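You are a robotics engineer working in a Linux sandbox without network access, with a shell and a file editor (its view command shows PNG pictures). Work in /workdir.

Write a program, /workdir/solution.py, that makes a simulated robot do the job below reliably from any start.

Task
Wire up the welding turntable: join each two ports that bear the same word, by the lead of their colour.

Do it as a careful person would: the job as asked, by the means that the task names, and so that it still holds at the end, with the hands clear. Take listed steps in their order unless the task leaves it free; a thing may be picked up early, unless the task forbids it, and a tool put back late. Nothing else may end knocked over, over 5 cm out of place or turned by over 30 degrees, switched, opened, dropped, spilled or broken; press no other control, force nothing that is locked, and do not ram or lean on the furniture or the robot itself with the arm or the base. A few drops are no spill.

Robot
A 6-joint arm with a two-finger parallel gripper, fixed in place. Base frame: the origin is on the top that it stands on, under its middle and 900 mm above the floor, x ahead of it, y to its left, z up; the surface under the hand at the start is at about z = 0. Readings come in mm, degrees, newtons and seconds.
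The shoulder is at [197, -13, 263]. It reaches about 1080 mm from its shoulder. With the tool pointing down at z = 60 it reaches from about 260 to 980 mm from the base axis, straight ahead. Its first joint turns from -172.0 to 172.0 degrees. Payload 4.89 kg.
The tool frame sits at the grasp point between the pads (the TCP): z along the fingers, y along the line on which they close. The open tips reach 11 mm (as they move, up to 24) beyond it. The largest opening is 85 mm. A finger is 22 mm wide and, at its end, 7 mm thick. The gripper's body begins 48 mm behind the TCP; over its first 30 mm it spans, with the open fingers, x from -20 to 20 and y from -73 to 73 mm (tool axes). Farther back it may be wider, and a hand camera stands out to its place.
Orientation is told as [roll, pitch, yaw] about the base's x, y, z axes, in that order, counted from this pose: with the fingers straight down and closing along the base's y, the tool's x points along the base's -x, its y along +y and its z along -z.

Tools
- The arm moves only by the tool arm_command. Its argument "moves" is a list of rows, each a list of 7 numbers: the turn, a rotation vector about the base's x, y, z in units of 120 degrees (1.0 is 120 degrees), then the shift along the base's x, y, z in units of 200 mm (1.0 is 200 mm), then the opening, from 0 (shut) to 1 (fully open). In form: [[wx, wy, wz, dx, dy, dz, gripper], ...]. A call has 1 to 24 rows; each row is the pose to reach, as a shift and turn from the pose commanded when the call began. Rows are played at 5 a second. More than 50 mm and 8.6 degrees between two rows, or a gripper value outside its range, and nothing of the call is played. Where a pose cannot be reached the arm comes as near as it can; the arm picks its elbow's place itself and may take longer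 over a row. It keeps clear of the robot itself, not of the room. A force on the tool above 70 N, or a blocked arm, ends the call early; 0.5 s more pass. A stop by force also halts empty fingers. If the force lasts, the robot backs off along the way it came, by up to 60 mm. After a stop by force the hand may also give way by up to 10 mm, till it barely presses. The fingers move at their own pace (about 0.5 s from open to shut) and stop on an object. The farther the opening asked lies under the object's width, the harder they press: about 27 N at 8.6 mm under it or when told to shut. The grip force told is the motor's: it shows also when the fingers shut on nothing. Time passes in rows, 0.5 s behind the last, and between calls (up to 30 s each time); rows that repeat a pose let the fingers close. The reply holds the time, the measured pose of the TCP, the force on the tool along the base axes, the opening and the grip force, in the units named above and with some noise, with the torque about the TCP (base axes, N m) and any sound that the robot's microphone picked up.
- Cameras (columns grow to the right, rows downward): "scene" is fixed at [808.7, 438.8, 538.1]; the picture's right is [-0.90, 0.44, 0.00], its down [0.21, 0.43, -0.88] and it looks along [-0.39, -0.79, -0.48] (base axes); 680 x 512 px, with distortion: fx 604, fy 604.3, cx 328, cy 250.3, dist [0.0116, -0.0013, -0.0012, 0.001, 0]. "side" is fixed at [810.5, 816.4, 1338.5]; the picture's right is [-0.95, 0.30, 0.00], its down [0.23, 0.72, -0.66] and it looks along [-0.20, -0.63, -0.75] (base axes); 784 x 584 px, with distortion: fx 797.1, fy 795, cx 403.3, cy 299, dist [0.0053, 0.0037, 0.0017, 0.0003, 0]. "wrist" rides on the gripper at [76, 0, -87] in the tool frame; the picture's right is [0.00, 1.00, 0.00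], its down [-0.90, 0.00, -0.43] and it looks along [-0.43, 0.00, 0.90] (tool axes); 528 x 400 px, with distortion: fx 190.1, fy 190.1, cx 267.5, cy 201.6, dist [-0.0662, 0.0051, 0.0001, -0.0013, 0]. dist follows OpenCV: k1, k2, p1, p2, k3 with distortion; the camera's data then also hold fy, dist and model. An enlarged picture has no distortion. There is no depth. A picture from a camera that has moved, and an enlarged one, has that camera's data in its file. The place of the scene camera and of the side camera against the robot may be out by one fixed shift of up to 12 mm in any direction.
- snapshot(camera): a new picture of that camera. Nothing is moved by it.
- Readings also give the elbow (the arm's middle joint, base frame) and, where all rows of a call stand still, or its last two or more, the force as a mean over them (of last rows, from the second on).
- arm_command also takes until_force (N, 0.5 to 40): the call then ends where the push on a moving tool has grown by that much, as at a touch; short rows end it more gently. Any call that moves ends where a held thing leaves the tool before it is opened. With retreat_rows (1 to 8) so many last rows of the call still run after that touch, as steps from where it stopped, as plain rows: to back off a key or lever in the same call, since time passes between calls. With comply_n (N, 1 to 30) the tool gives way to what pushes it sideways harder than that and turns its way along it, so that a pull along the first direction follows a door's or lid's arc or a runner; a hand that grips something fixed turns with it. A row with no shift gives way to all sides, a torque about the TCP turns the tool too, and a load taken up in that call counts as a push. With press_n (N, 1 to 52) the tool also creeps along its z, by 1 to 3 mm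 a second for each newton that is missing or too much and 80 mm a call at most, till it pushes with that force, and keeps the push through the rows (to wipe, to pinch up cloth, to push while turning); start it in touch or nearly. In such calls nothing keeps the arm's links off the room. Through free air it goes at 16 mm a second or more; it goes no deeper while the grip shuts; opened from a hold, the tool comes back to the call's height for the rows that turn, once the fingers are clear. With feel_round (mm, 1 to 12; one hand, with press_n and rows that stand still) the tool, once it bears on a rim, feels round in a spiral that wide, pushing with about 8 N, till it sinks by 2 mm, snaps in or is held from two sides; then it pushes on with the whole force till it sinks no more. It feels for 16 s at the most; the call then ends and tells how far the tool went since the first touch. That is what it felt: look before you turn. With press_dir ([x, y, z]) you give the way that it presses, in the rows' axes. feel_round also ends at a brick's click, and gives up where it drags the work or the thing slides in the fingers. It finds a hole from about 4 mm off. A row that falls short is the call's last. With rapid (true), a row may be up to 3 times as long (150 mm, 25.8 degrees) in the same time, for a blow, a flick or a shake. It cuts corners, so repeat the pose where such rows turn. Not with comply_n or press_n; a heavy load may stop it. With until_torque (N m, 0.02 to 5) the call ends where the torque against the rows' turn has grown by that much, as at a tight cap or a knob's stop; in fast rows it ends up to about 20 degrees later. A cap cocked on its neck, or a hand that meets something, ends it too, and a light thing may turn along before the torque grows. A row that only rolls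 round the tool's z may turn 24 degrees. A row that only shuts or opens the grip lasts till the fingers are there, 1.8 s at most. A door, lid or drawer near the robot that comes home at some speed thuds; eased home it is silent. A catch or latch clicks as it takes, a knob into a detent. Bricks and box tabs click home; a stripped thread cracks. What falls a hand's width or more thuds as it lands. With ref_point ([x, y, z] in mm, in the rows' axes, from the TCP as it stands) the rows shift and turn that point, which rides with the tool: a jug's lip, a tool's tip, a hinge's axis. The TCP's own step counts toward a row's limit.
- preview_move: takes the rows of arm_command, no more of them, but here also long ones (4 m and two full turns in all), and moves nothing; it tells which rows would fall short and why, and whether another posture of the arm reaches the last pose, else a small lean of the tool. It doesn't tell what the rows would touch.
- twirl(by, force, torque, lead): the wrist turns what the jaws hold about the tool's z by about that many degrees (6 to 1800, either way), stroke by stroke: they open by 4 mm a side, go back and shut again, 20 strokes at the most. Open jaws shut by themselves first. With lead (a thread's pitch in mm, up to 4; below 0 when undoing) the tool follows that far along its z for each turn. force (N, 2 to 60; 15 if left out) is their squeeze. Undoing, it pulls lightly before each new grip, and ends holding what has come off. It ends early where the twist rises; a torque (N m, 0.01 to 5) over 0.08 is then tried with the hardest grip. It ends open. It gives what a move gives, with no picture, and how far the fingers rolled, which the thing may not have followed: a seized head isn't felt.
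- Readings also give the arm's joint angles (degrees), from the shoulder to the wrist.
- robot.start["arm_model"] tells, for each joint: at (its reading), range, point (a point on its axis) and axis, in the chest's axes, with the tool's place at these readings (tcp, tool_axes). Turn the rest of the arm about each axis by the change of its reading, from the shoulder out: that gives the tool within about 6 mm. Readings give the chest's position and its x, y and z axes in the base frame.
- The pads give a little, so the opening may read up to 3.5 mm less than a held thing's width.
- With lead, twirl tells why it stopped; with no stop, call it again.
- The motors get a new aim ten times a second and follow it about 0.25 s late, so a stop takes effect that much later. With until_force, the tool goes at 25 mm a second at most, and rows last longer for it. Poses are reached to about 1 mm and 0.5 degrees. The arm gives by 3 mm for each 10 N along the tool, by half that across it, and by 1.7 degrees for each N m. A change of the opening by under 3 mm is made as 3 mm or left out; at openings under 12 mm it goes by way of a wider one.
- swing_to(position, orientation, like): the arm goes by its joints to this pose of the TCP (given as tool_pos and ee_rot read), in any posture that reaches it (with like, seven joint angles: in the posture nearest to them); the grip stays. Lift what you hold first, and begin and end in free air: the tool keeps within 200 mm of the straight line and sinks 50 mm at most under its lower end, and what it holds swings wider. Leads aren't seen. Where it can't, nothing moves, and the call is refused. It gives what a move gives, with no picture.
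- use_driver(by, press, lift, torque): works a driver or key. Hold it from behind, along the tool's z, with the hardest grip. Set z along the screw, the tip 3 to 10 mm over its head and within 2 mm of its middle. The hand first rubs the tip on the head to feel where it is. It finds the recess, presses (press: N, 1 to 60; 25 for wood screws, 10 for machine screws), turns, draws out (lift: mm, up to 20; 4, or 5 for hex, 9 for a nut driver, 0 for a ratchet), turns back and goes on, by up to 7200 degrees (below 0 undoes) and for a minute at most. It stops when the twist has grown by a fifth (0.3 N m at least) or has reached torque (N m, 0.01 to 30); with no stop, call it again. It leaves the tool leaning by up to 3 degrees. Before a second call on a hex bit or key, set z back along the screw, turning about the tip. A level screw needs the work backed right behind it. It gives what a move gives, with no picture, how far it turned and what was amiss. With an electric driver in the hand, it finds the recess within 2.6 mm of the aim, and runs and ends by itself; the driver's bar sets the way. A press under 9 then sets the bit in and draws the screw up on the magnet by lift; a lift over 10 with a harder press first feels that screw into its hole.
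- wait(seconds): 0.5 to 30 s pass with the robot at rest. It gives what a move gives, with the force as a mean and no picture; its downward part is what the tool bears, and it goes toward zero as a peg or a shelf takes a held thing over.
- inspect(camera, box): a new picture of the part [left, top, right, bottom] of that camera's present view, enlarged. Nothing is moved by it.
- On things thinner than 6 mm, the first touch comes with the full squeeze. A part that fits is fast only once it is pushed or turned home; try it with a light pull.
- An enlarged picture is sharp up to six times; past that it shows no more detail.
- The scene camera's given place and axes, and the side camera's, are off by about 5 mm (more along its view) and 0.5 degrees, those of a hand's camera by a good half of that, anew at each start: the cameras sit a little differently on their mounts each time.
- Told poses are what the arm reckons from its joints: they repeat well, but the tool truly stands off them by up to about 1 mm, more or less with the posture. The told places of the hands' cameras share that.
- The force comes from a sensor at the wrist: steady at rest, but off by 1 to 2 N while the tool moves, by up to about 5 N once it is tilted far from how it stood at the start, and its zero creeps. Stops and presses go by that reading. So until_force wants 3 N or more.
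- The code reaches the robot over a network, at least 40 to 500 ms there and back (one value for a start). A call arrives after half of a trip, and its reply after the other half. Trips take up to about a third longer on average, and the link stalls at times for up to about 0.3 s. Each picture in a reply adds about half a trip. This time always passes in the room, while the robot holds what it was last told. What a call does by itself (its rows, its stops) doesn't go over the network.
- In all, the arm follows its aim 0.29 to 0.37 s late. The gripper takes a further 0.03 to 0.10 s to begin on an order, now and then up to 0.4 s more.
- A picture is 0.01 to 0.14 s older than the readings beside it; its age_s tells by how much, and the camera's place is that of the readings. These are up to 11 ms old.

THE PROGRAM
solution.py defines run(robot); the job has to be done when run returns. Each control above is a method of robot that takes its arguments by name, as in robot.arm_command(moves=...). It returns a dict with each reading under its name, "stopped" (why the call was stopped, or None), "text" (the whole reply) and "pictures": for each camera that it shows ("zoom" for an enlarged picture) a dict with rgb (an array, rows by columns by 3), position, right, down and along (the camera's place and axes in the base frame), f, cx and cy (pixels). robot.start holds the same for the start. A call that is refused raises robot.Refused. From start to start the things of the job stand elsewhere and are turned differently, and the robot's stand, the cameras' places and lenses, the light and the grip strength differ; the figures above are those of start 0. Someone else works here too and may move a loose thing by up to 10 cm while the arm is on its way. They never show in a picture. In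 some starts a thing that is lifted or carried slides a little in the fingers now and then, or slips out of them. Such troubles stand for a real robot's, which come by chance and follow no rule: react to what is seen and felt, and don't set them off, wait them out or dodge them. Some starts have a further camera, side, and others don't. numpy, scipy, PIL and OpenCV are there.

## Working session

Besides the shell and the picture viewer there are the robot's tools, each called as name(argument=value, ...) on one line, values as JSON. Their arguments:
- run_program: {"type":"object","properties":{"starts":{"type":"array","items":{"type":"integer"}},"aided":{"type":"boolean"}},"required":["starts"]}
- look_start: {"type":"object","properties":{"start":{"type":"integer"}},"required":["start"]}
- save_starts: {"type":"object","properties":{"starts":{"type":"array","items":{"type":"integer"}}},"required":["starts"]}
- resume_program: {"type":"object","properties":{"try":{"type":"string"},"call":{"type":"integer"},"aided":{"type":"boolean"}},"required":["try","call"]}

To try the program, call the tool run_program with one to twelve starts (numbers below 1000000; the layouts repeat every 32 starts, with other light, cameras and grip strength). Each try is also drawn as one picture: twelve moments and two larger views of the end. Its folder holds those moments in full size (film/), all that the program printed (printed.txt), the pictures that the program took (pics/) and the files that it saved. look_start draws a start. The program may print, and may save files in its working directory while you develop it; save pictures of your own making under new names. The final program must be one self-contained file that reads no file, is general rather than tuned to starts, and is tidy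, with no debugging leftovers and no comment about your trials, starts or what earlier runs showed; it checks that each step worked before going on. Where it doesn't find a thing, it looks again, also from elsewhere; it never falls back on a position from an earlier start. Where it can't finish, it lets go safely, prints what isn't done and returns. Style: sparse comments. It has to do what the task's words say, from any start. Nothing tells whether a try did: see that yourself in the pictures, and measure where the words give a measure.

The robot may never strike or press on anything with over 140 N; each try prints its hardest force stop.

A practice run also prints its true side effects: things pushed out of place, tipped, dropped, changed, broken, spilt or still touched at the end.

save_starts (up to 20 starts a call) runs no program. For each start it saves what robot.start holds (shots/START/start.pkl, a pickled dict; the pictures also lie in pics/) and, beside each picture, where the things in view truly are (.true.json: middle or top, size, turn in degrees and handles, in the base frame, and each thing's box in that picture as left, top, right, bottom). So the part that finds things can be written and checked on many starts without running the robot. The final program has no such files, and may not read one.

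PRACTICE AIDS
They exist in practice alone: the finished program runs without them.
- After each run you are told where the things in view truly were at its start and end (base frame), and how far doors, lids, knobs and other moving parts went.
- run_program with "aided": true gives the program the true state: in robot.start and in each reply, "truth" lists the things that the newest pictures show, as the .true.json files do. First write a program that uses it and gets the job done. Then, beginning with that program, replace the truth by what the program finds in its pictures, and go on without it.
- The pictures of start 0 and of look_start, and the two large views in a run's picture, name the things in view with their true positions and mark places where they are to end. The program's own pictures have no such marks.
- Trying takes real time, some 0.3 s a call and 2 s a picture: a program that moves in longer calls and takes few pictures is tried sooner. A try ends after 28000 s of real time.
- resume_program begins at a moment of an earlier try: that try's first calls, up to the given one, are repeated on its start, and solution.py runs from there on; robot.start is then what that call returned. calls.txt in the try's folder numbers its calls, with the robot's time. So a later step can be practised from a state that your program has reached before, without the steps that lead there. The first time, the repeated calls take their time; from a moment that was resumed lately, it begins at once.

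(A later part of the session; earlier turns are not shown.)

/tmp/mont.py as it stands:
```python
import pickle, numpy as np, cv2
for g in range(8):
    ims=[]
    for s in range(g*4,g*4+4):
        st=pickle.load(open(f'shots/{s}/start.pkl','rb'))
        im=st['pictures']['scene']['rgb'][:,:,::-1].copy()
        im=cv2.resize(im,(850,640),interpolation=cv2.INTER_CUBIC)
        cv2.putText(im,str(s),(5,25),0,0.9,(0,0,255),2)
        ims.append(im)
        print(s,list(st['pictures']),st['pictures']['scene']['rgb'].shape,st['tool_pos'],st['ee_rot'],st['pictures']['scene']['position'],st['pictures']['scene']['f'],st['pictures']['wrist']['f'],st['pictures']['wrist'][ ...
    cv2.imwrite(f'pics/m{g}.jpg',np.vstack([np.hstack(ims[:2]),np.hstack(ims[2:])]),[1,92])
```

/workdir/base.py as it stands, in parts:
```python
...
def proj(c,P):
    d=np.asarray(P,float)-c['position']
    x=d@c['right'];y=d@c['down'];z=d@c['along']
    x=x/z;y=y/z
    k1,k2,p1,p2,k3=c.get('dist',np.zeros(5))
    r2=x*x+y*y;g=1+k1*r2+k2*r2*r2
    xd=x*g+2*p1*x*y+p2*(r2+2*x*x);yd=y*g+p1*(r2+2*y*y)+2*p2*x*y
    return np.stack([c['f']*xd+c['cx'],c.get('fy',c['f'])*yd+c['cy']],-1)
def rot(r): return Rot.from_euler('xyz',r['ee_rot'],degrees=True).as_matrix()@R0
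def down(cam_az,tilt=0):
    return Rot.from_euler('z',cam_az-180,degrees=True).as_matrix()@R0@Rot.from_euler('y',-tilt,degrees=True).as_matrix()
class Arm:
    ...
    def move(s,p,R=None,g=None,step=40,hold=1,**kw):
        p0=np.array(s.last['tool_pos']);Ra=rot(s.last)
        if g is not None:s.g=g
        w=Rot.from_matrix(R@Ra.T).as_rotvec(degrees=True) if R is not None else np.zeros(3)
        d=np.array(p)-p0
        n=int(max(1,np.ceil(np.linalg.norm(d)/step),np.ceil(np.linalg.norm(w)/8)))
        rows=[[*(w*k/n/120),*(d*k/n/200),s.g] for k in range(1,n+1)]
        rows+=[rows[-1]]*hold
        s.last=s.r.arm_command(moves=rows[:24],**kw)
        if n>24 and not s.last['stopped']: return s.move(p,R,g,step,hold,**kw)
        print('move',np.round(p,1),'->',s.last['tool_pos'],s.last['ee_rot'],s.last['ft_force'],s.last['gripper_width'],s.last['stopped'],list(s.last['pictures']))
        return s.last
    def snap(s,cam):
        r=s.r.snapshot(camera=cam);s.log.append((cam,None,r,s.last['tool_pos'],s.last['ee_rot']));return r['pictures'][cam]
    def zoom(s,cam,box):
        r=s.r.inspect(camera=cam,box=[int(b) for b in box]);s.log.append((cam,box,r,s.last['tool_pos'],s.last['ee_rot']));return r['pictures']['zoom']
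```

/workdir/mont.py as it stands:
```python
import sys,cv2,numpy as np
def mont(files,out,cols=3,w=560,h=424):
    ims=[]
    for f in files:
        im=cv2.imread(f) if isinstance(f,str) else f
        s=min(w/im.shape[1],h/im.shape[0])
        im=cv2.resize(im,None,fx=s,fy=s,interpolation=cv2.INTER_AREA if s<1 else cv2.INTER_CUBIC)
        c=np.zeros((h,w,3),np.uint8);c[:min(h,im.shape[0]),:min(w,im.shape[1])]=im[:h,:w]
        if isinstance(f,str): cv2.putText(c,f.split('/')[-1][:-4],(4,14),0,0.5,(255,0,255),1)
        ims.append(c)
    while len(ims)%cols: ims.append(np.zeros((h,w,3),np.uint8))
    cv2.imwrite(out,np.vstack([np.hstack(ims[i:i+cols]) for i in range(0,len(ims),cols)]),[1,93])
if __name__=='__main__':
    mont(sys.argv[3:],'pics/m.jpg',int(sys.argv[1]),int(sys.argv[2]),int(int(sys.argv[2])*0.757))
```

View /workdir/pics/m.jpg

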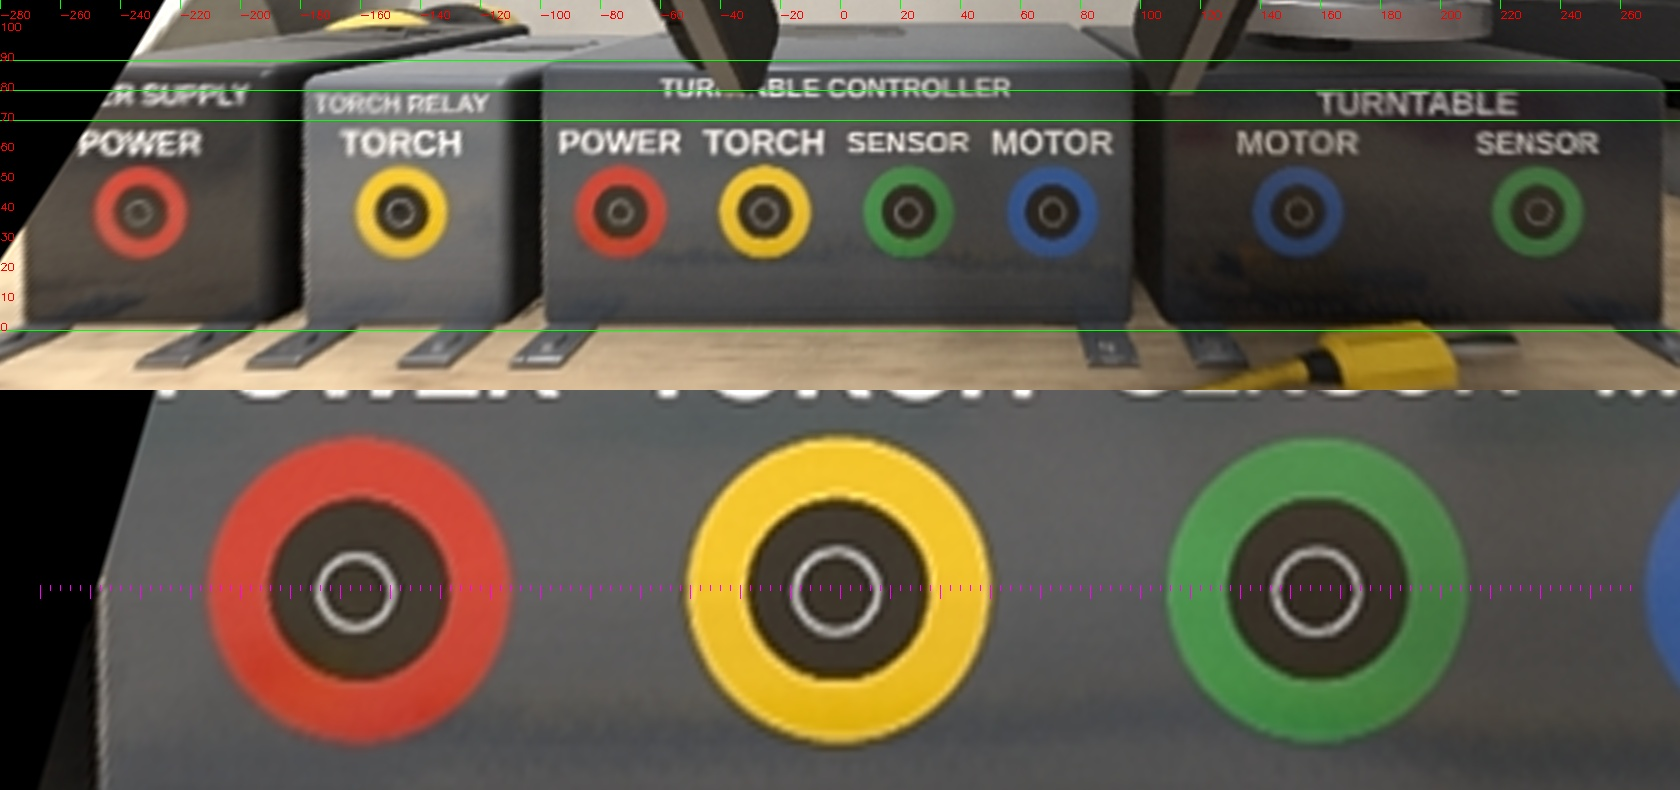

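```bash
cd /workdir; cat >> base.py <<'E'
def ray(c,q):
    q=np.asarray(q,float).reshape(-1,2)
    K=np.array([[c['f'],0,c['cx']],[0,c.get('fy',c['f']),c['cy']],[0,0,1]])
    n=cv2.undistortPointsIter(q[:,None],K,np.array(c.get('dist',np.zeros(5))),None,None,(3,50,1e-9))[:,0]
    d=n[:,:1]*c['right']+n[:,1:]*c['down']+c['along']
    return d/np.linalg.norm(d,axis=1)[:,None]
def onz(c,q,z):
    d=ray(c,q);return c['position']+d*((z-c['position'][2])/d[:,2])[:,None]
E
cat > /tmp/c.py <<'E'
import sys;sys.path.insert(0,'.')
from base import *
import json
def masks(rgb):
    hsv=cv2.cvtColor(rgb,cv2.COLOR_RGB2HSV).astype(int);h,s,v=hsv[...,0],hsv[...,1],hsv[...,2]
    return {k:(m&(v>50)).astype(np.uint8) for k,m in dict(r=((h<8)|(h>170))&(s>120),y=(h>18)&(h<35)&(s>150),g=(h>42)&(h<85)&(s>70),b=(h>98)&(h<120)&(s>80)).items()}
stat={k:[] for k in 'rygbw'}
for s in range(32):
    st=pickle.load(open(f'shots/{s}/start.pkl','rb'))
    pl=[t for t in json.load(open(f'shots/{s}/pics/000_side.true.json'))['things'] if 'plug' in t['name']]
    for cam in ('side','scene'):
        c=st['pictures'][cam];M=masks(c['rgb']);off=[]
        for t in pl:
            k=t['name'][0];q=proj(c,t['centre'])
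            dt=cv2.distanceTransform(M[k],cv2.DIST_L2,5)
            yy,xx=np.nonzero(dt>max(2.1,0));near=np.hypot(xx-q[0],yy-q[1])<22
            if near.sum()>5:
                P=onz(c,[xx[near].mean(),yy[near].mean()],7)[0];off.append(t['centre']-P)
                stat[k].append(np.median(c['rgb'][yy[near],xx[near]],0))
        q=proj(c,np.mean([t['centre'] for t in pl],0)).astype(int)
        stat['w'].append(np.median(c['rgb'][q[1]-15:q[1]+15,q[0]-60:q[0]+60].reshape(-1,3),0))
    off=np.median(off,0);R=[]
    for k,m in M.items():
        cs,hi=cv2.findContours(m,cv2.RETR_CCOMP,cv2.CHAIN_APPROX_NONE)
        for j,ct in enumerate(cs):
            if hi[0][j][3]>=0 and len(ct)>16 and len(cs[hi[0][j][3]])<100:
                e=cv2.fitEllipse(ct);eo=cv2.fitEllipse(cs[hi[0][j][3]])
                if np.hypot(*np.subtract(e[0],eo[0]))<1.5: R.append(onz(c,e[0],40)[0]+off)
    R=np.array(R);m=np.median(R,0);R=R[np.linalg.norm(R-m,axis=1)<350];m=R.mean(0)
    u=np.linalg.svd(R-m)[2][0];u*=np.sign(u@c['right']);v=np.array([u[1],-u[0],0])
    u0=(R@u).min()
    print(s,len(R),round(np.degrees(np.arctan2(u[1],u[0])),1),'base',round(-u0),round(-m@v),' '.join(f"{t['name'][0]}({round(t['centre']@u-u0)},{round((t['centre']-m)@v)})" for t in pl))
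for k,a in stat.items():
    a=np.array(a);h=cv2.cvtColor(a[None].astype(np.uint8),cv2.COLOR_RGB2HSV)[0].astype(int)
    if k=='r':h[:,0]=(h[:,0]+90)%180-90
    print(k,len(a),np.median(a,0),np.percentile(h,[0,5,50,95,100],axis=0).T.tolist())
E
python3 /tmp/c.py
```

```text
0 8 135.4 base 747 -121 r(70,175) r(427,179) y(31,72) y(406,25) b(140,243) b(518,223) g(-38,142) g(341,140)
1 8 134.9 base 752 -118 r(174,186) r(531,189) y(71,80) y(448,52) b(89,250) b(468,248) g(15,149) g(393,142)
2 8 134.7 base 745 -129 r(168,182) r(524,208) y(69,27) y(446,61) b(-10,191) b(365,241) g(54,124) g(432,155)
3 8 134.9 base 746 -129 r(34,177) r(392,172) y(146,23) y(518,62) b(51,221) b(428,245) g(20,81) g(391,15)
4 8 135.9 base 757 -108 r(145,189) r(502,192) y(56,36) y(430,93) b(11,202) b(389,220) g(-12,86) g(358,164)
5 8 179.1 base 707 -129 r(-23,186) r(335,197) y(84,89) y(458,43) b(112,226) b(490,217) g(42,139) g(419,160)
6 8 135.0 base 749 -126 r(160,95) r(517,115) y(71,64) y(449,40) b(82,220) b(459,243) g(-34,93) g(341,145)
7 8 136.0 base 750 -120 r(-41,174) r(314,201) y(150,33) y(515,133) b(24,215) b(402,218) g(-28,85) g(348,125)
8 8 -179.4 base 702 -124 r(176,178) r(533,192) y(154,58) y(523,107) b(-1,203) b(376,232) g(62,91) g(424,36)
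9 8 135.0 base 744 -134 r(55,168) r(413,169) y(83,43) y(460,73) b(121,226) b(499,239) g(-12,40) g(365,23)
10 8 134.9 base 750 -129 r(-34,205) r(324,186) y(150,90) y(524,45) b(121,233) b(498,205) g(22,31) g(389,120)
11 8 -179.7 base 699 -127 r(-42,152) r(315,170) y(-50,84) y(328,75) b(123,219) b(501,236) g(149,141) g(517,50)
12 8 180.0 base 694 -126 r(-39,235) r(311,161) y(26,50) y(404,71) b(103,212) b(481,209) g(136,125) g(514,121)
13 8 134.0 base 747 -134 r(186,188) r(545,179) y(-36,52) y(341,88) b(33,215) b(411,211) g(169,19) g(541,83)
14 8 179.9 base 742 -129 r(85,182) r(442,182) y(109,35) y(485,69) b(61,230) b(439,228) g(-37,108) g(340,117)
15 8 135.4 base 748 -126 r(57,161) r(415,170) y(116,58) y(486,9) b(115,203) b(493,214) g(-42,47) g(333,15)
16 8 179.9 base 697 -130 r(-13,162) r(338,107) y(-48,92) y(330,92) b(47,209) b(424,240) g(123,112) g(492,190)
17 8 135.3 base 749 -123 r(80,187) r(438,191) y(153,100) y(530,74) b(68,236) b(447,237) g(-37,127) g(342,122)
18 8 -178.5 base 714 -100 r(30,185) r(388,192) y(67,78) y(445,81) b(14,245) b(391,236) g(173,30) g(549,70)
19 8 178.6 base 750 -136 r(-66,142) r(278,44) y(21,62) y(398,33) b(104,220) b(482,197) g(129,127) g(506,106)
20 8 134.4 base 742 -139 r(42,166) r(401,170) y(-36,56) y(341,26) b(16,220) b(394,225) g(128,99) g(505,77)
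21 8 179.5 base 709 -123 r(108,186) r(465,183) y(23,79) y(400,92) b(-7,251) b(371,233) g(157,144) g(534,110)
22 8 136.3 base 749 -116 r(17,161) r(374,177) y(140,82) y(518,83) b(77,232) b(455,249) g(41,45) g(419,31)
23 8 179.1 base 748 -131 r(184,153) r(542,146) y(48,67) y(426,65) b(70,239) b(448,218) g(32,195) g(406,140)
24 8 135.1 base 757 -118 r(98,181) r(456,182) y(60,76) y(437,56) b(52,243) b(430,242) g(-38,33) g(340,53)
25 8 179.7 base 747 -129 r(32,179) r(389,171) y(-49,53) y(328,47) b(135,216) b(510,172) g(101,108) g(475,61)
26 8 136.3 base 758 -99 r(151,217) r(509,234) y(60,61) y(438,48) b(26,238) b(397,293) g(32,137) g(409,149)
27 8 135.6 base 756 -119 r(-37,95) r(309,18) y(43,26) y(418,67) b(119,208) b(497,191) g(64,135) g(441,145)
28 8 132.9 base 740 -149 r(-35,172) r(323,181) y(-36,43) y(342,27) b(119,204) b(496,178) g(77,26) g(453,53)
29 8 -178.8 base 752 -114 r(23,170) r(381,175) y(170,42) y(548,55) b(78,221) b(455,232) g(109,147) g(487,131)
30 8 -179.4 base 694 -131 r(170,181) r(519,100) y(144,38) y(522,27) b(3,181) b(380,214) g(64,138) g(436,162)
31 8 134.7 base 747 -132 r(83,188) r(441,180) y(14,54) y(393,61) b(63,240) b(441,244) g(150,98) g(526,142)
r 128 [202.5  78.   69.5] [[0.0, 0.0, 2.0, 3.0, 3.0], [134.0, 142.35, 165.5, 186.64999999999998, 197.0], [138.0, 161.7, 202.5, 237.64999999999998, 255.0]]
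y 119 [222. 186.  56.] [[19.0, 22.0, 24.0, 26.0, 27.0], [156.0, 163.9, 191.0, 204.1, 208.0], [165.0, 186.0, 222.0, 255.0, 255.0]]
g 128 [ 87.5  161.   101.25] [[54.0, 61.0, 66.0, 69.0, 70.0], [85.0, 98.35, 117.0, 136.64999999999998, 141.0], [107.0, 128.7, 161.0, 192.64999999999998, 222.0]]
b 128 [ 77.5 124.5 196. ] [[106.0, 107.0, 108.0, 109.64999999999999, 111.0], [100.0, 126.0, 154.0, 173.29999999999998, 178.0], [144.0, 158.35, 196.0, 231.29999999999998, 249.0]]
w 64 [203.5 182.  148. ] [[13.0, 15.15, 19.0, 22.849999999999994, 29.0], [41.0, 50.6, 67.5, 88.85, 113.0], [167.0, 171.3, 203.5, 246.85, 255.0]]
```

```bash
cd /workdir; cat > /tmp/q.py <<'E'
import sys;sys.path.insert(0,'.')
from base import *
L=pickle.load(open('runs/003_start0/log.pkl','rb'))
ims=[]
for c,P,az in [(L[-1][2]['pictures']['zoom'],[473,-99,7],135.6),(L[1][2]['pictures']['zoom'],[405,84,7],138.4),(L[1][2]['pictures']['zoom'],[439,-11,7],134.6)]:
    u=np.array([np.cos(np.radians(az)),np.sin(np.radians(az)),0]);d=np.array(P)-c['position'];v=np.cross(d,u);v/=np.linalg.norm(v)
    a,b=np.meshgrid(np.arange(-55,55,1/12),np.arange(-11,11,1/12))
    off=0
    if len(ims):
        off=6
    q=proj(c,P+a[...,None]*u+(b[...,None]+0)*v).astype(np.float32)
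    im=cv2.remap(c['rgb'][:,:,::-1].copy(),q[...,0],q[...,1],cv2.INTER_CUBIC)
    for k in range(-55,55):
        x=(k+55)*12;cv2.line(im,(x,132),(x,136+(8 if k%5==0 else 0)),(255,0,255),1)
        if k%10==0: cv2.putText(im,str(k),(x,160),0,.4,(0,0,0))
    for k in range(-10,11): cv2.line(im,(660,132+k*12),(666,132+k*12),(255,0,255),1)
    ims.append(im)
cv2.imwrite('pics/m.jpg',np.vstack(ims))
E
python3 /tmp/q.py
```

```text
(no output)
```

View /workdir/pics/m.jpg

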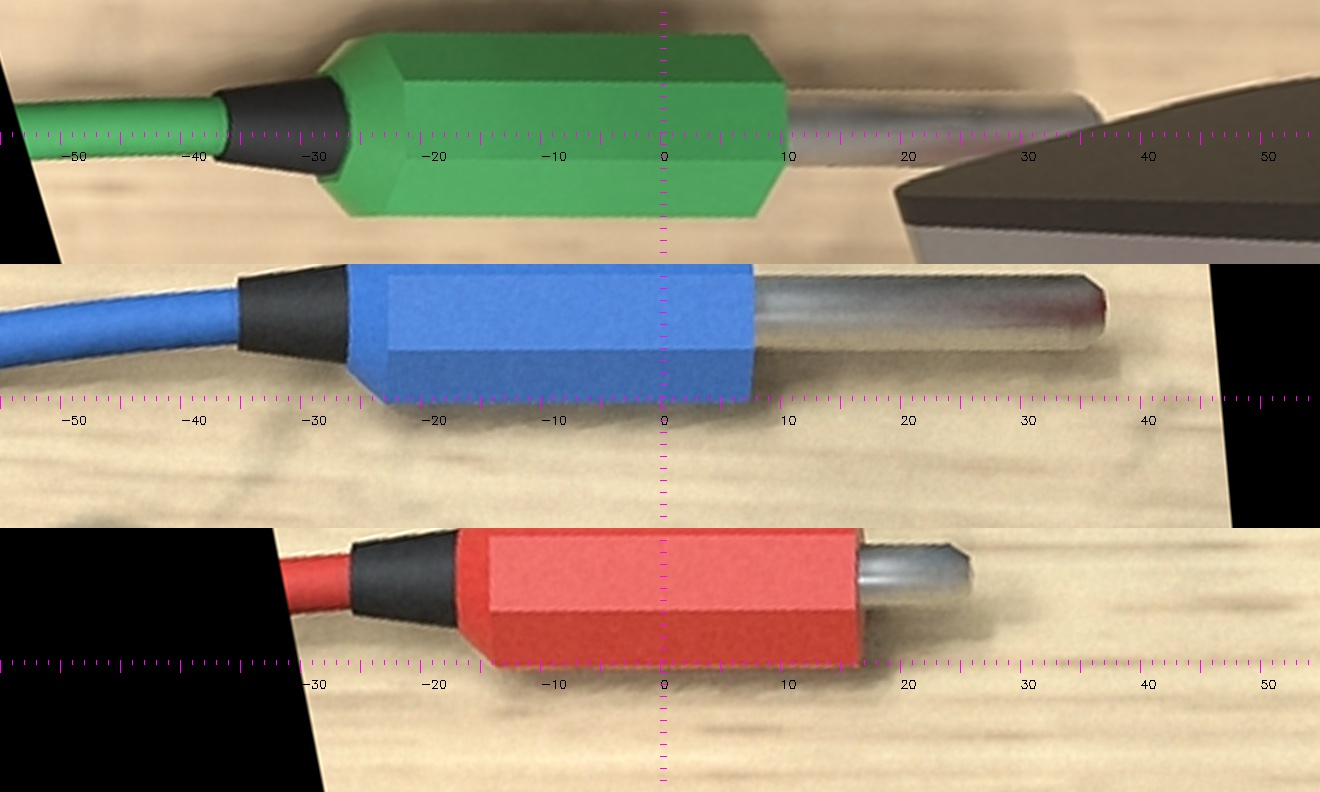

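```bash
cd /workdir; cat > base2.py <<'E'
def unit(az): return np.array([np.cos(np.radians(az)),np.sin(np.radians(az)),0])
Z=np.array([0,0,1.])
class Arm2(Arm):
    def __init__(s,robot):
        super().__init__(robot);s.p=np.array(s.last['tool_pos']);s.R=rot(s.last)
    def move(s,p,R=None,g=None,step=40,hold=1,quiet=False,**kw):
        if g is not None:s.g=g
        if R is None:R=s.R
        w=Rot.from_matrix(R@s.R.T).as_rotvec(degrees=True)
        d=np.array(p)-s.p
        n=int(max(1,np.ceil(np.linalg.norm(d)/step),np.ceil(np.linalg.norm(w)/8)))
        rows=[[*(w*k/n/120),*(d*k/n/200),s.g] for k in range(1,n+1)]
        rows+=[rows[-1]]*hold
        rows=rows[:24]
        s.last=s.r.arm_command(moves=rows,**kw)
        s.p=s.p+np.array(rows[-1][3:6])*200;s.R=Rot.from_rotvec(np.array(rows[-1][:3])*120,degrees=True).as_matrix()@s.R
        if s.last['stopped']: s.p=np.array(s.last['tool_pos']);s.R=rot(s.last)
        if n>24 and not s.last['stopped']: return s.move(p,R,g,step,hold,quiet,**kw)
        if not quiet: s.show(p)
        return s.last
    def show(s,p):
        B=np.array([unit(45),unit(135),Z]);l=s.last
        extra=[x for x in l['text'].split('\n') if x.split(':')[0] not in ('time_s','tool_pos','ee_rot','ft_force','torque','gripper_width','gripper_force','joint angles','elbow','chest position','chest axes',"joints allow a turn about the tool's z of")]
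        print((B@p).round(1),'err',(B@(np.array(l['tool_pos'])-p)).round(1),'F',(B@l['ft_force']).round(1),l['gripper_width'],l['gripper_force'],l['stopped'],extra or '')
    def wait(s,t=.5):
        s.last=s.r.wait(seconds=t);s.show(s.p)
E
cat base.py base2.py > solution.py; cat >> solution.py <<'E'
def run(robot):
    a=Arm2(robot)
    TH=20;th=np.radians(TH)
    def hand(front,az,s=-14):
        R=down(az+180,TH)
        tipc=front+unit(az)*s+Z*(0.8+11*np.sin(th)-7.4)
        return tipc-R[:,2]*24,R
    a.move([400,-250,280],down(130),quiet=True)
    az=-42.
    front=np.array([688,-167,7.4])+6.5*unit(az)
    p,R=hand(front,az)
    a.move(p+Z*40,R,g=.35);a.wait();a.wait()
    a.zoom('wrist',[223,210,311,276])
    a.move(p+Z*3,R,step=15);a.wait()
    a.move(p-Z*3,R,step=.5,until_force=4);a.wait()
    a.move(p,R);a.wait()
    a.zoom('wrist',[223,210,311,276])
    a.move(p,R,g=0,hold=3)
    a.zoom('wrist',[223,210,311,276])
    a.move(p+Z*50,R,step=15)
    a.zoom('wrist',[223,210,311,276])
    sc=robot.start['pictures']['scene'];q=proj(sc,front+Z*50);a.zoom('scene',[q[0]-57,q[1]-43,q[0]+57,q[1]+43])
    port=np.array([403.1,-222.2,39.9]);n=unit(45)
    p,R=hand(port+n*80+Z*20,-135);a.move(p,R,step=25)
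    p,R=hand(port+n*37,-135);a.move(p,R,step=15);a.wait()
    a.zoom('wrist',[223,210,311,276]);a.snap('wrist');a.snap('scene')
    for d in (32,30,29,28,26,24,20,15,10,7,5,3,2,1,0,-1,-2):
        p,R=hand(port+n*d,-135);r=a.move(p,R,step=2,hold=2)
        if d in (30,20,0): a.zoom('wrist',[223,210,311,276])
        if np.linalg.norm(r['ft_force'])>30: break
    a.move(a.p,g=.3,hold=2)
    a.zoom('wrist',[223,210,311,276])
    a.move(a.p+Z*60,step=15)
    a.snap('wrist');a.snap('scene')
    pickle.dump(a.log,open('log.pkl','wb'))
E
```

```text
(no output)
```

run_program(starts=[0])

```text
start 0: the program ran to its end; ended at 63 s after 48 calls; force stops 0; side effects: none; picture: runs/005_start0/film.png
truly, at the start (base frame, mm): red lead middle [565.0, -138.0, 3.0]; red plug middle [690.0, -265.0, 7.0], turned -135.0 degrees; red plug middle [439.0, -11.0, 7.0], turned -135.0 degrees; yellow lead middle [495.0, -250.0, 3.0]; yellow plug middle [645.0, -365.0, 7.0], turned -127.0 degrees; yellow plug middle [345.0, -135.0, 7.0], turned -127.0 degrees; blue lead middle [547.0, -41.0, 3.0]; blue plug middle [688.0, -167.0, 7.0], turned -132.0 degrees; blue plug middle [405.0, 84.0, 7.0], turned -132.0 degrees; green lead middle [608.0, -231.0, 3.0]; green plug middle [743.0, -364.0, 7.0], turned -134.0 degrees; green plug middle [473.0, -99.0, 7.0], turned -134.0 degrees; hammer middle [198.0, -368.0, 16.0], turned -45.0 degrees
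truly, at the end (base frame, mm): red lead middle [565.0, -138.0, 3.0]; red plug middle [690.0, -265.0, 7.0], turned -135.0 degrees; red plug middle [439.0, -11.0, 7.0], turned -135.0 degrees; yellow lead middle [495.0, -250.0, 3.0]; yellow plug middle [645.0, -365.0, 7.0], turned -127.0 degrees; yellow plug middle [345.0, -135.0, 7.0], turned -127.0 degrees; blue lead middle [461.0, -53.0, 15.0]; blue plug middle [408.0, -217.0, 40.0], turned 135.0 degrees; blue plug middle [388.0, 104.0, 7.0], turned -135.0 degrees; green lead middle [608.0, -231.0, 3.0]; green plug middle [743.0, -364.0, 7.0], turned -134.0 degrees; green plug middle [473.0, -99.0, 7.0], turned -134.0 degrees; right workbench drawer middle [372.0, -82.0, -122.0], slid to 0.0 (shut 0.0, open 415.0); hammer middle [198.0, -368.0, 16.0], turned -45.0 degrees; vice jaw middle [333.0, 220.0, 70.0], slid to 0.0 (shut 0.0, open 80.0)
truly, parts that move: right workbench drawer slides from 0 (shut) to 415 (open) mm: 0 at the start, 0 to 0 on the way, 0 at the end; left workbench drawer slides from 0 (shut) to 415 (open) mm: 0 at the start, 0 to 0 on the way, 0 at the end; vice jaw slides from 0 (shut) to 80 (open) mm: 0 at the start, 0 to 0 on the way, 0 at the end; vice screw bar turns from 0 (shut) to 200 (open) degrees: -0 at the start, -0 to -0 on the way, -0 at the end
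-0.2  0.2 -0.2] F [ 0.9 -0.4  0.2] 14.8 27.1 None ['mean force: [0.75, 0.56, 0.07]']
[ 367.6 -588.9   77.1] err [-0.4  0.2 -0.5] F [ 0.2 -0.5 -1.3] 14.8 27.0 None 
[ 230.1 -442.2   79.6] err [ 0.5  0.1 -0.1] F [-0.2  0.4  0.5] 14.8 26.8 None 
[ 187.1 -442.2   59.6] err [-0.2  0.3 -0.1] F [-0.1  0.7  0. ] 14.8 27.3 None 
[ 187.1 -442.2   59.6] err [-0.2  0.2 -0. ] F [0.1 0.6 0.1] 14.8 26.4 None ['mean force: [-0.44, 0.56, 0.06]']
[ 182.1 -442.2   59.6] err [ 0.3  0.5 -0.3] F [ 0.1 -0.1  0.2] 14.8 26.8 None ['mean force: [-0.05, -0.11, 0.03]']
[ 180.1 -442.2   59.6] err [ 0.5 -0.2 -0.5] F [-0.1  0.4  0.3] 14.8 26.8 None ['mean force: [-0.15, 0.23, 0.32]']
[ 179.1 -442.2   59.6] err [ 0.3  0.3 -0.6] F [ 0.2  0.1 -0.1] 14.8 26.7 None ['mean force: [-0.15, 0.26, 0.03]']
[ 178.1 -442.2   59.6] err [ 0.1  0.1 -0.8] F [-0.   0.3 -0.3] 14.8 27.0 None ['mean force: [-0.2, 0.29, -0.14]']
[ 176.1 -442.2   59.6] err [0.  0.4 0.2] F [-0.2  0.5  0.2] 14.8 26.5 None ['mean force: [-0.41, 0.25, 0.1]']
[ 174.1 -442.2   59.6] err [ 0.1 -0.1 -0. ] F [0.3 1.1 0.1] 14.8 27.0 None ['mean force: [-0.76, 1.04, 0.17]']
[ 170.1 -442.2   59.6] err [-0.1  0.4  0.1] F [0.8 1.5 0.8] 14.8 26.8 None ['mean force: [-0.21, 1.14, 0.5]']
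[ 165.1 -442.2   59.6] err [ 0.8  0.4 -0. ] F [3.3 0.5 0.3] 14.8 27.1 None ['mean force: [2.15, 2.62, 0.12]']
[ 160.1 -442.2   59.6] err [1.7 0.2 0.3] F [ 6.1 -0.1  0.6] 14.8 26.8 None ['mean force: [4.02, 4.18, 0.67]']
[ 157.1 -442.2   59.6] err [3.4 0.2 0.5] F [10.5  0.8  0.3] 14.8 26.4 None ['mean force: [6.64, 8.2, 0.25]']
[ 155.1 -442.2   59.6] err [4.4 0.1 0.5] F [14.4  1.9  0. ] 14.8 26.8 None ['mean force: [8.61, 11.53, 0.03]']
[ 153.1 -442.2   59.6] err [2.8 0.4 0.2] F [8.9 1.8 2.1] 14.8 27.1 None ['mean force: [5.13, 7.55, 1.85]']
[ 152.1 -442.2   59.6] err [3.1 0.4 0.3] F [9.4 1.2 0.3] 14.8 26.6 None ['mean force: [5.5, 7.38, 0.55]']
[ 151.1 -442.2   59.6] err [2.7 0.3 0.3] F [9.3 1.2 0.1] 14.8 27.3 None ['mean force: [5.81, 7.33, 0.17]']
[ 150.1 -442.2   59.6] err [3.  0.3 0.3] F [9.1 1.  0.1] 14.8 26.6 None ['mean force: [5.93, 7.26, 0.14]']
[ 149.1 -442.2   59.6] err [2.8 0.3 0.1] F [9.  0.5 0.2] 14.8 27.0 None ['mean force: [5.96, 7.1, 0.38]']
[ 148.1 -442.2   59.6] err [3.  0.3 0.2] F [9.5 0.6 0.5] 14.8 26.5 None ['mean force: [6.13, 6.91, 0.35]', 'heard: snap']
[ 148.1 -442.2   59.6] err [3.  0.3 0.2] F [0.2 0.2 0.6] 25.6 0.0 None ['mean force: [0.02, 0.38, 0.68]']
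[ 148.1 -442.2  119.6] err [ 0.3  0.7 -0.3] F [ 0.3 -0.1  0.3] 25.6 0.1 None
```

```bash
cd /workdir; head -10 runs/005_start0/printed.txt; python3 mont.py 4 450 $(ls runs/005_start0/pics/*.png | grep -v /000)
```

```text
[ 367.6 -588.9   67.1] err [-0.1  0.5 -0.4] F [ 0.1  0.1 -0.2] 30.0 0.0 None 
[ 367.6 -588.9   67.1] err [-0.2  0.3 -0.3] F [ 0.1  0.1 -0.5] 30.0 0.0 None ['mean force: [0.1, 0.22, -0.3]']
[ 367.6 -588.9   67.1] err [-0.2  0.3 -0.3] F [ 0.4  0.2 -0.4] 30.0 0.0 None ['mean force: [0.17, 0.23, -0.27]']
[ 367.6 -588.9   30.1] err [ 0.   0.1 -0. ] F [ 0.4  0.1 -0.1] 30.0 0.0 None 
[ 367.6 -588.9   30.1] err [-0.   0.2 -0.1] F [0.3 0.3 0. ] 30.0 0.0 None ['mean force: [0.15, 0.33, 0.03]']
[ 367.6 -588.9   24.1] err [-0.2  0.   2. ] F [ 1.1 -0.6  0.6] 30.0 0.3 stopped in row 14: the force on the tool changed by as much as was asked; the commanded pose now lies on the row's line, as far along as the tool got ["stopped in row 14: the force on the tool changed by as much as was asked; the commanded pose now lies on the row's line, as far along as the tool got"]
[ 367.4 -588.9   26.1] err [0. 0. 0.] F [ 0.9 -0.1  0.1] 30.0 0.1 None ['mean force: [0.83, 0.41, 0.24]']
[ 367.6 -588.9   27.1] err [-0.2  0.2 -0.3] F [ 0.9 -0.2 -0.1] 30.0 0.0 None 
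[ 367.6 -588.9   27.1] err [-0.2  0.2 -0.3] F [ 0.9 -0.4 -0.5] 30.0 0.1 None ['mean force: [0.82, 0.49, -0.28]']
[ 367.6 -588.9   27.1] err [-0.2  0.2 -0.2] F [ 0.9 -0.4  0.2] 14.8 27.1 None ['mean force: [0.75, 0.56, 0.07]']
```

View /workdir/pics/m.jpg

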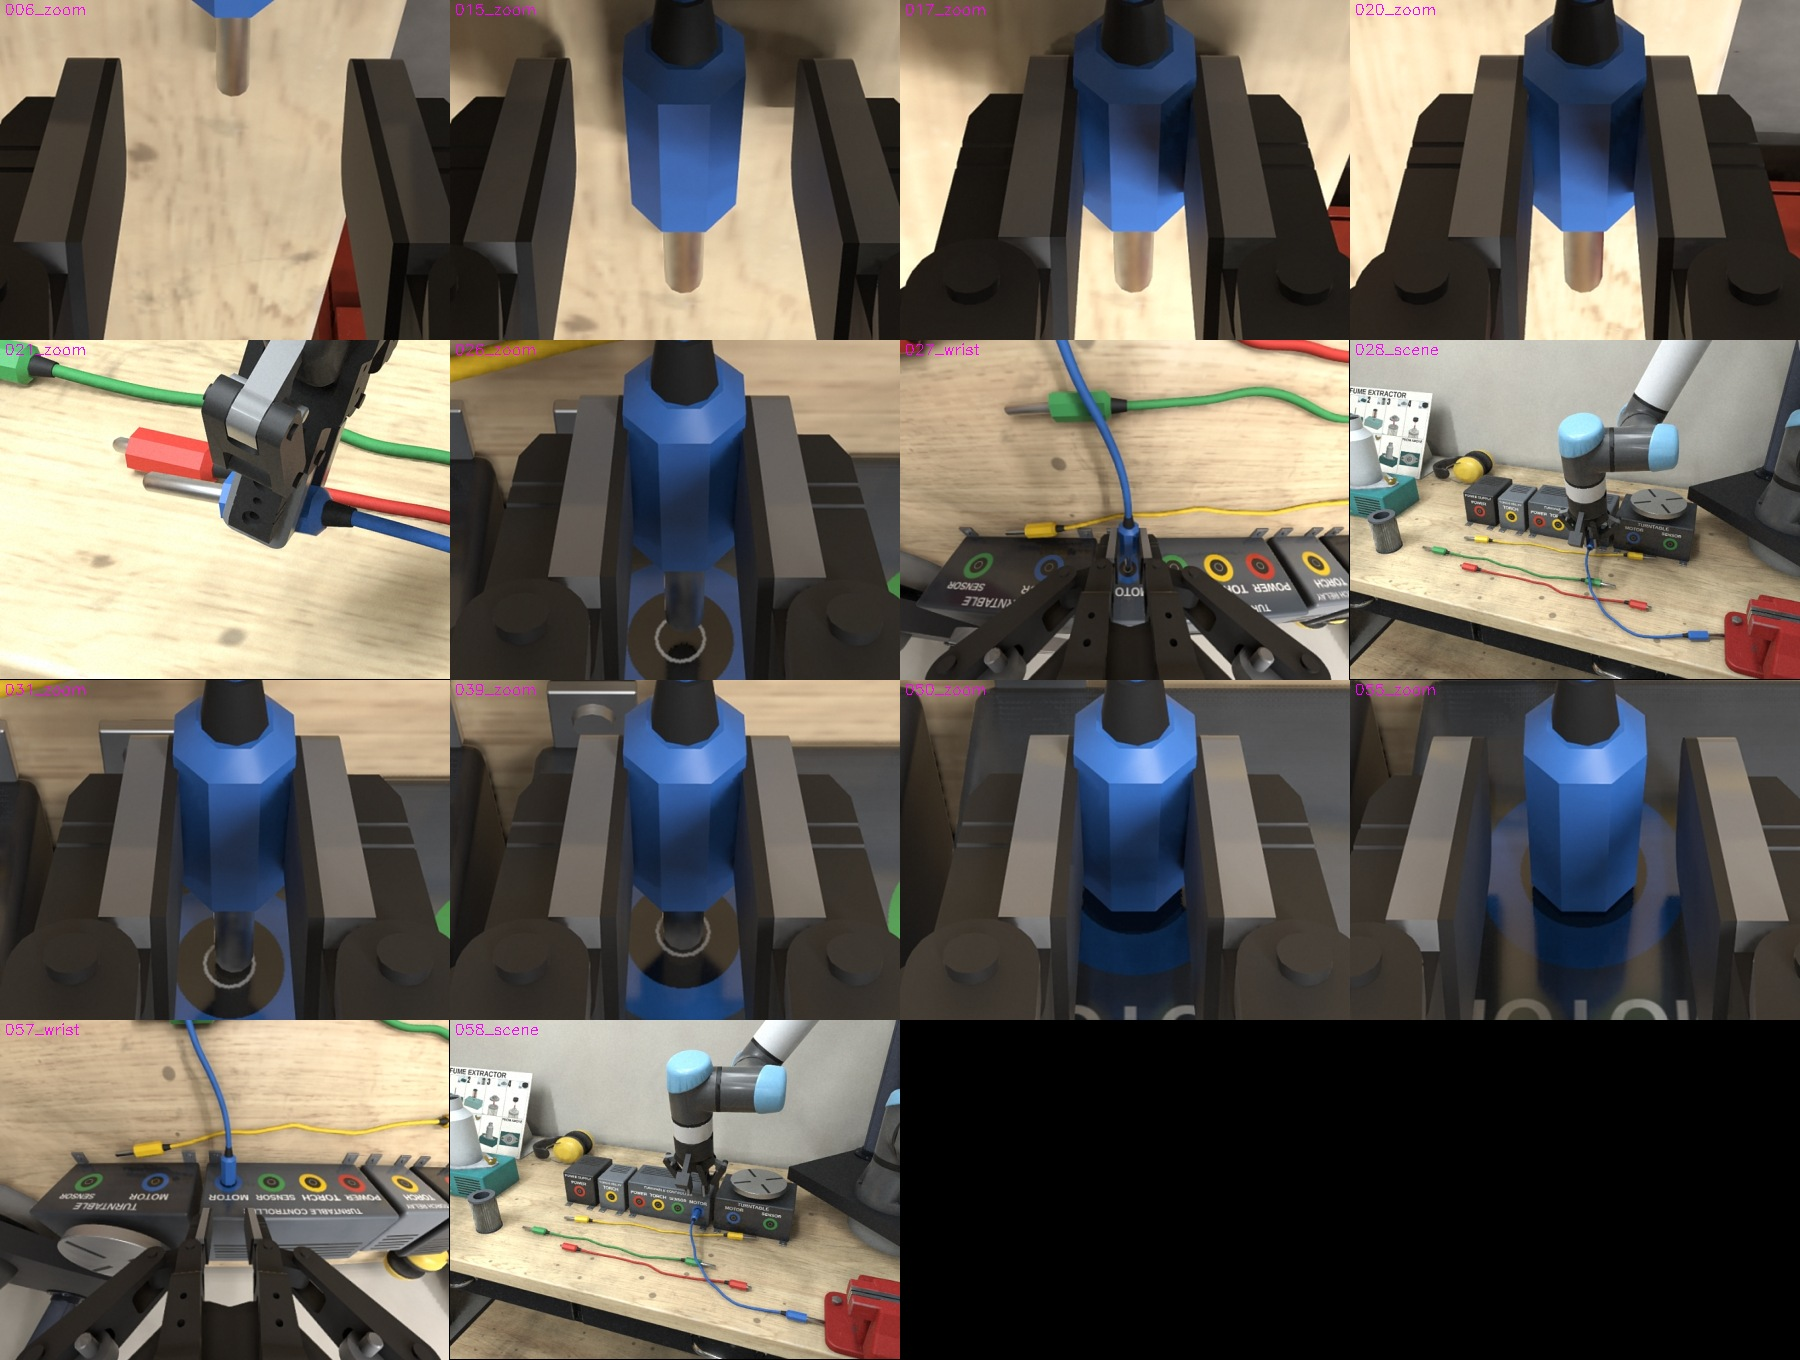

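```bash
cd /workdir; cat base.py base2.py > solution.py; cat >> solution.py <<'E'
def run(robot):
    a=Arm2(robot)
    n=unit(45);u=unit(135)
    def W(uu,v,z): return np.array([617.9,-438.,0])+u*uu+n*(v+.4)+Z*z
    def hand(front,az,s=-14,TH=20,side=180):
        th=np.radians(TH);R=down(az+side,TH)
        tipc=front+unit(az)*s+Z*(1.2+11*abs(np.sin(th))-7.4)
        return tipc-R[:,2]*24,R
    def via(az):
        cur=np.degrees(np.arctan2(a.R[1,0],a.R[0,0]));cur=(cur+30)%360-30;az=(az+30)%360-30
        if abs(az-cur)>120: a.move(a.p,down((az+cur)/2),quiet=True)
    def plug(col,right):
        a.move([a.p[0],a.p[1],200],quiet=True)
        via(45);a.move(W(230,140,250),down(45),g=.35,quiet=True)
        a.snap('wrist');T=a.log[-1][2]['truth'];T=T['things'] if isinstance(T,dict) else T
        P=[t for t in T if t['name']==col+' plug'];L=[t for t in T if t['name']==col+' lead'][0]
        P=[t for t in P if t['centre'][2]<25];P.sort(key=lambda t:t['centre']@u);t=P[-1 if right else 0]
        c=np.array(t['centre']);e=min(L['corners'],key=lambda q:np.linalg.norm(q-c))
        az=t['yaw']+90
        if unit(az)@(c-e)<0: az+=180
        f=c+unit(az)*(16.5 if col=='red' else 6.5);f[2]=7.4
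        print(col,'u,v',round((f-W(0,0,0))@u),round((f-W(0,0,0))@n),'az rel u',(az-135+180)%360-180,t['tilt'])
        return f,az
    def grasp(f,az,**k):
        p,R=hand(f,az,**k);via(az+k.get('side',180))
        a.move(p+Z*100,R,quiet=True);a.move(p,R,step=20,quiet=True);a.move(p,R,g=0,hold=3);a.move(p+Z*55,step=20,quiet=True)
    def stage(col,uu,v,rel):
        f,az=plug(col,True);grasp(f,az,TH=0,side=0)
        p,R=hand(W(uu,v,8),135+rel,TH=0,side=0)
        a.move(p+Z*55,R,step=20);a.move(p,R,step=15);a.move(p,g=.35,hold=2,quiet=True)
    def insert(col,right,uu,off=(0,0)):
        f,az=plug(col,right);grasp(f,az)
        L=9.5 if col=='red' else 29.5
        p,R=hand(W(uu,45,70),225);via(45);a.move(p,R,step=20)
        p,R=hand(W(uu+off[0],L+5,39.9+off[1]),225);a.move(p,R,step=15)
        a.zoom('wrist',[223,205,311,271])
        for d in (L-4,4,-2,-4,-6,-8):
            p,R=hand(W(uu+off[0],d,39.9+off[1]),225);r=a.move(p,R,step=2,hold=2)
            if np.linalg.norm(r['ft_force'])>20: break
        a.move(a.p+n*6,step=2)
        a.move(a.p,g=.3,hold=2,quiet=True)
        a.move(a.p+Z*60,step=15,quiet=True)
    a.move([400,-250,280],down(130),quiet=True)
    stage('red',170,100,60)
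    insert('red',True,160.6,(1.6,0))
    insert('red',False,0,(0,0))
    insert('blue',False,304.5,(0,2))
    stage('blue',420,120,70)
    insert('blue',True,386.5,(-2.6,0))
    plug('green',False);a.snap('scene')
E
```

```text
(no output)
```

run_program(starts=[0], aided=true)

```text
start 0: the program ran to its end; ended at 174 s after 94 calls; force stops 0; side effects: none; picture: runs/006_start0/film.png
truly, at the start (base frame, mm): red lead middle [565.0, -138.0, 3.0]; red plug middle [690.0, -265.0, 7.0], turned -135.0 degrees; red plug middle [439.0, -11.0, 7.0], turned -135.0 degrees; yellow lead middle [495.0, -250.0, 3.0]; yellow plug middle [645.0, -365.0, 7.0], turned -127.0 degrees; yellow plug middle [345.0, -135.0, 7.0], turned -127.0 degrees; blue lead middle [547.0, -41.0, 3.0]; blue plug middle [688.0, -167.0, 7.0], turned -132.0 degrees; blue plug middle [405.0, 84.0, 7.0], turned -132.0 degrees; green lead middle [608.0, -231.0, 3.0]; green plug middle [743.0, -364.0, 7.0], turned -134.0 degrees; green plug middle [473.0, -99.0, 7.0], turned -134.0 degrees; hammer middle [198.0, -368.0, 16.0], turned -45.0 degrees
truly, at the end (base frame, mm): red lead middle [633.0, -301.0, 28.0]; red plug middle [630.0, -425.0, 40.0], turned 135.0 degrees; red plug middle [516.0, -312.0, 40.0], turned -45.0 degrees; yellow lead middle [495.0, -250.0, 3.0]; yellow plug middle [645.0, -365.0, 7.0], turned -127.0 degrees; yellow plug middle [345.0, -135.0, 7.0], turned -128.0 degrees; blue lead middle [464.0, -97.0, 15.0]; blue plug middle [415.0, -210.0, 40.0], turned 136.0 degrees; blue plug middle [380.0, -147.0, 12.0], turned -12.0 degrees; green lead middle [608.0, -231.0, 3.0]; green plug middle [743.0, -364.0, 7.0], turned -134.0 degrees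; green plug middle [473.0, -99.0, 7.0], turned -134.0 degrees; right workbench drawer middle [372.0, -82.0, -122.0], slid to 0.0 (shut 0.0, open 415.0); fresh filter middle [837.0, -436.0, 43.0], turned 135.0 degrees
truly, parts that move: right workbench drawer slides from 0 (shut) to 415 (open) mm: 0 at the start, 0 to 0 on the way, 0 at the end; vice jaw slides from 0 (shut) to 80 (open) mm: 0 at the start, 0 to 0 on the way, 0 at the end; vice screw bar turns from 0 (shut) to 200 (open) degrees: -0 at the start, -0 to -0 on the way, -0 at the end; left workbench drawer slides from 0 (shut) to 415 (open) mm: 0 at the start, 0 to 0 on the way, 0 at the end
1] F [-0.3  0.1  0.2] 14.8 26.7 None 
[ 164.3 -746.6   60. ] err [-0.1  0.1 -0.1] F [0.2 0.5 0.5] 14.8 26.8 None 
[ 155.3 -746.6   60. ] err [ 1.5  0.4 -0.1] F [5.6 0.5 0.5] 14.8 26.7 None ['mean force: [3.51, 4.15, 0.54]']
[ 153.8 -746.6   60. ] err [ 2.3  0.4 -0. ] F [8.  0.4 0.3] 14.8 26.7 None ['mean force: [5.45, 5.79, 0.18]']
[ 147.8 -746.6   60. ] err [5.6 0.6 0.4] F [15.5  0.4  0. ] 14.8 27.1 None ['mean force: [10.86, 10.82, 0.19]']
[ 145.8 -746.6   60. ] err [3.6 0.6 0.1] F [11.3  0.7  0. ] 14.8 27.0 None ['mean force: [7.61, 7.95, -0.07]', 'heard: snap']
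[ 143.8 -746.6   60. ] err [5.5 0.6 0.2] F [17.  -0.8 -0.5] 14.8 26.9 None ['mean force: [12.26, 11.41, -0.3]']
[ 141.8 -746.6   60. ] err [7.5 0.6 0.3] F [19.6 -0.1 -0.5] 14.8 27.0 None ['mean force: [13.96, 13.7, -0.46]']
[ 147.8 -746.6   60. ] err [ 1.7  0.5 -0. ] F [6.3 1.9 0.7] 14.8 27.2 None 
blue u,v 136 241 az rel u -177.0 90
[ 367.6 -588.9   27.5] err [-0.7  0.2  0.3] F [ 0.4 -0.4 -0.3] 14.8 27.1 None ['mean force: [0.65, 0.14, -0.25]']
[ 194.8 -442.1   90.1] err [0.3 0.7 0.1] F [ 0.  -0.3  0.3] 14.8 26.4 None 
[ 184.3 -442.1   62. ] err [-0.   0.2  0.2] F [0.4 0.3 0.9] 14.8 26.5 None 
[ 175.3 -442.1   62. ] err [ 0.   0.3 -1.2] F [ 1.8  1.3 -3.5] 14.8 26.7 None ['mean force: [0.85, 1.64, -3.35]']
[ 153.8 -442.1   62. ] err [ 6.3  0.3 -0.5] F [23.4  0.6 -5.5] 14.8 26.9 None ['mean force: [15.39, 16.92, -3.8]']
[ 159.8 -442.1   62. ] err [ 0.5  0.3 -0.8] F [ 4.4  0.7 -3.9] 14.8 26.8 None 
blue u,v 552 217 az rel u 7.0 90
[ 346.  -208.3   25.2] err [-0.2 -0.8  0.6] F [ 0.4 -4.9  4.8] 14.8 26.9 None ['mean force: [3.52, -3.22, 4.6]']
[ 260.8 -331.4   80.8] err [-0.8  0.2 -0.2] F [ 0.6  0.4 -0.1] 14.8 26.6 None 
[ 260.8 -331.4   25.8] err [-0.6  0.6  0.3] F [-0.1 -0.1  2.1] 14.8 26.8 None 
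blue u,v 501 175 az rel u 30.0 90
[ 314.  -264.6   27.5] err [-3.3 -9.6  4.5] F [-0.6 -0.4  1.1] 14.8 27.1 None ['mean force: [0.05, -0.77, 1.34]']
[ 194.8 -360.1   90.1] err [-2.9 -9.4  4.4] F [-0.1  0.6  0.4] 14.8 26.9 None 
[ 184.3 -362.7   60. ] err [ 0.5 -9.6  5.2] F [14.   1.6  0.8] 14.8 26.8 None 
[ 175.3 -362.7   60. ] err [ 3.6 -9.3  4.3] F [22.6 -0.3 -2. ] 14.8 26.5 None ['mean force: [17.85, 17.44, -2.77]']
[ 181.3 -362.7   60. ] err [-8.6 -9.3  3.9] F [0.3 0.3 0.7] 0.0 21.8 stopped in row 1: the held thing left the tool; the commanded pose is now the measured one ['stopped in row 1: the held thing left the tool; the commanded pose is now the measured one']
green u,v -43 140 az rel u -179.0 90
```

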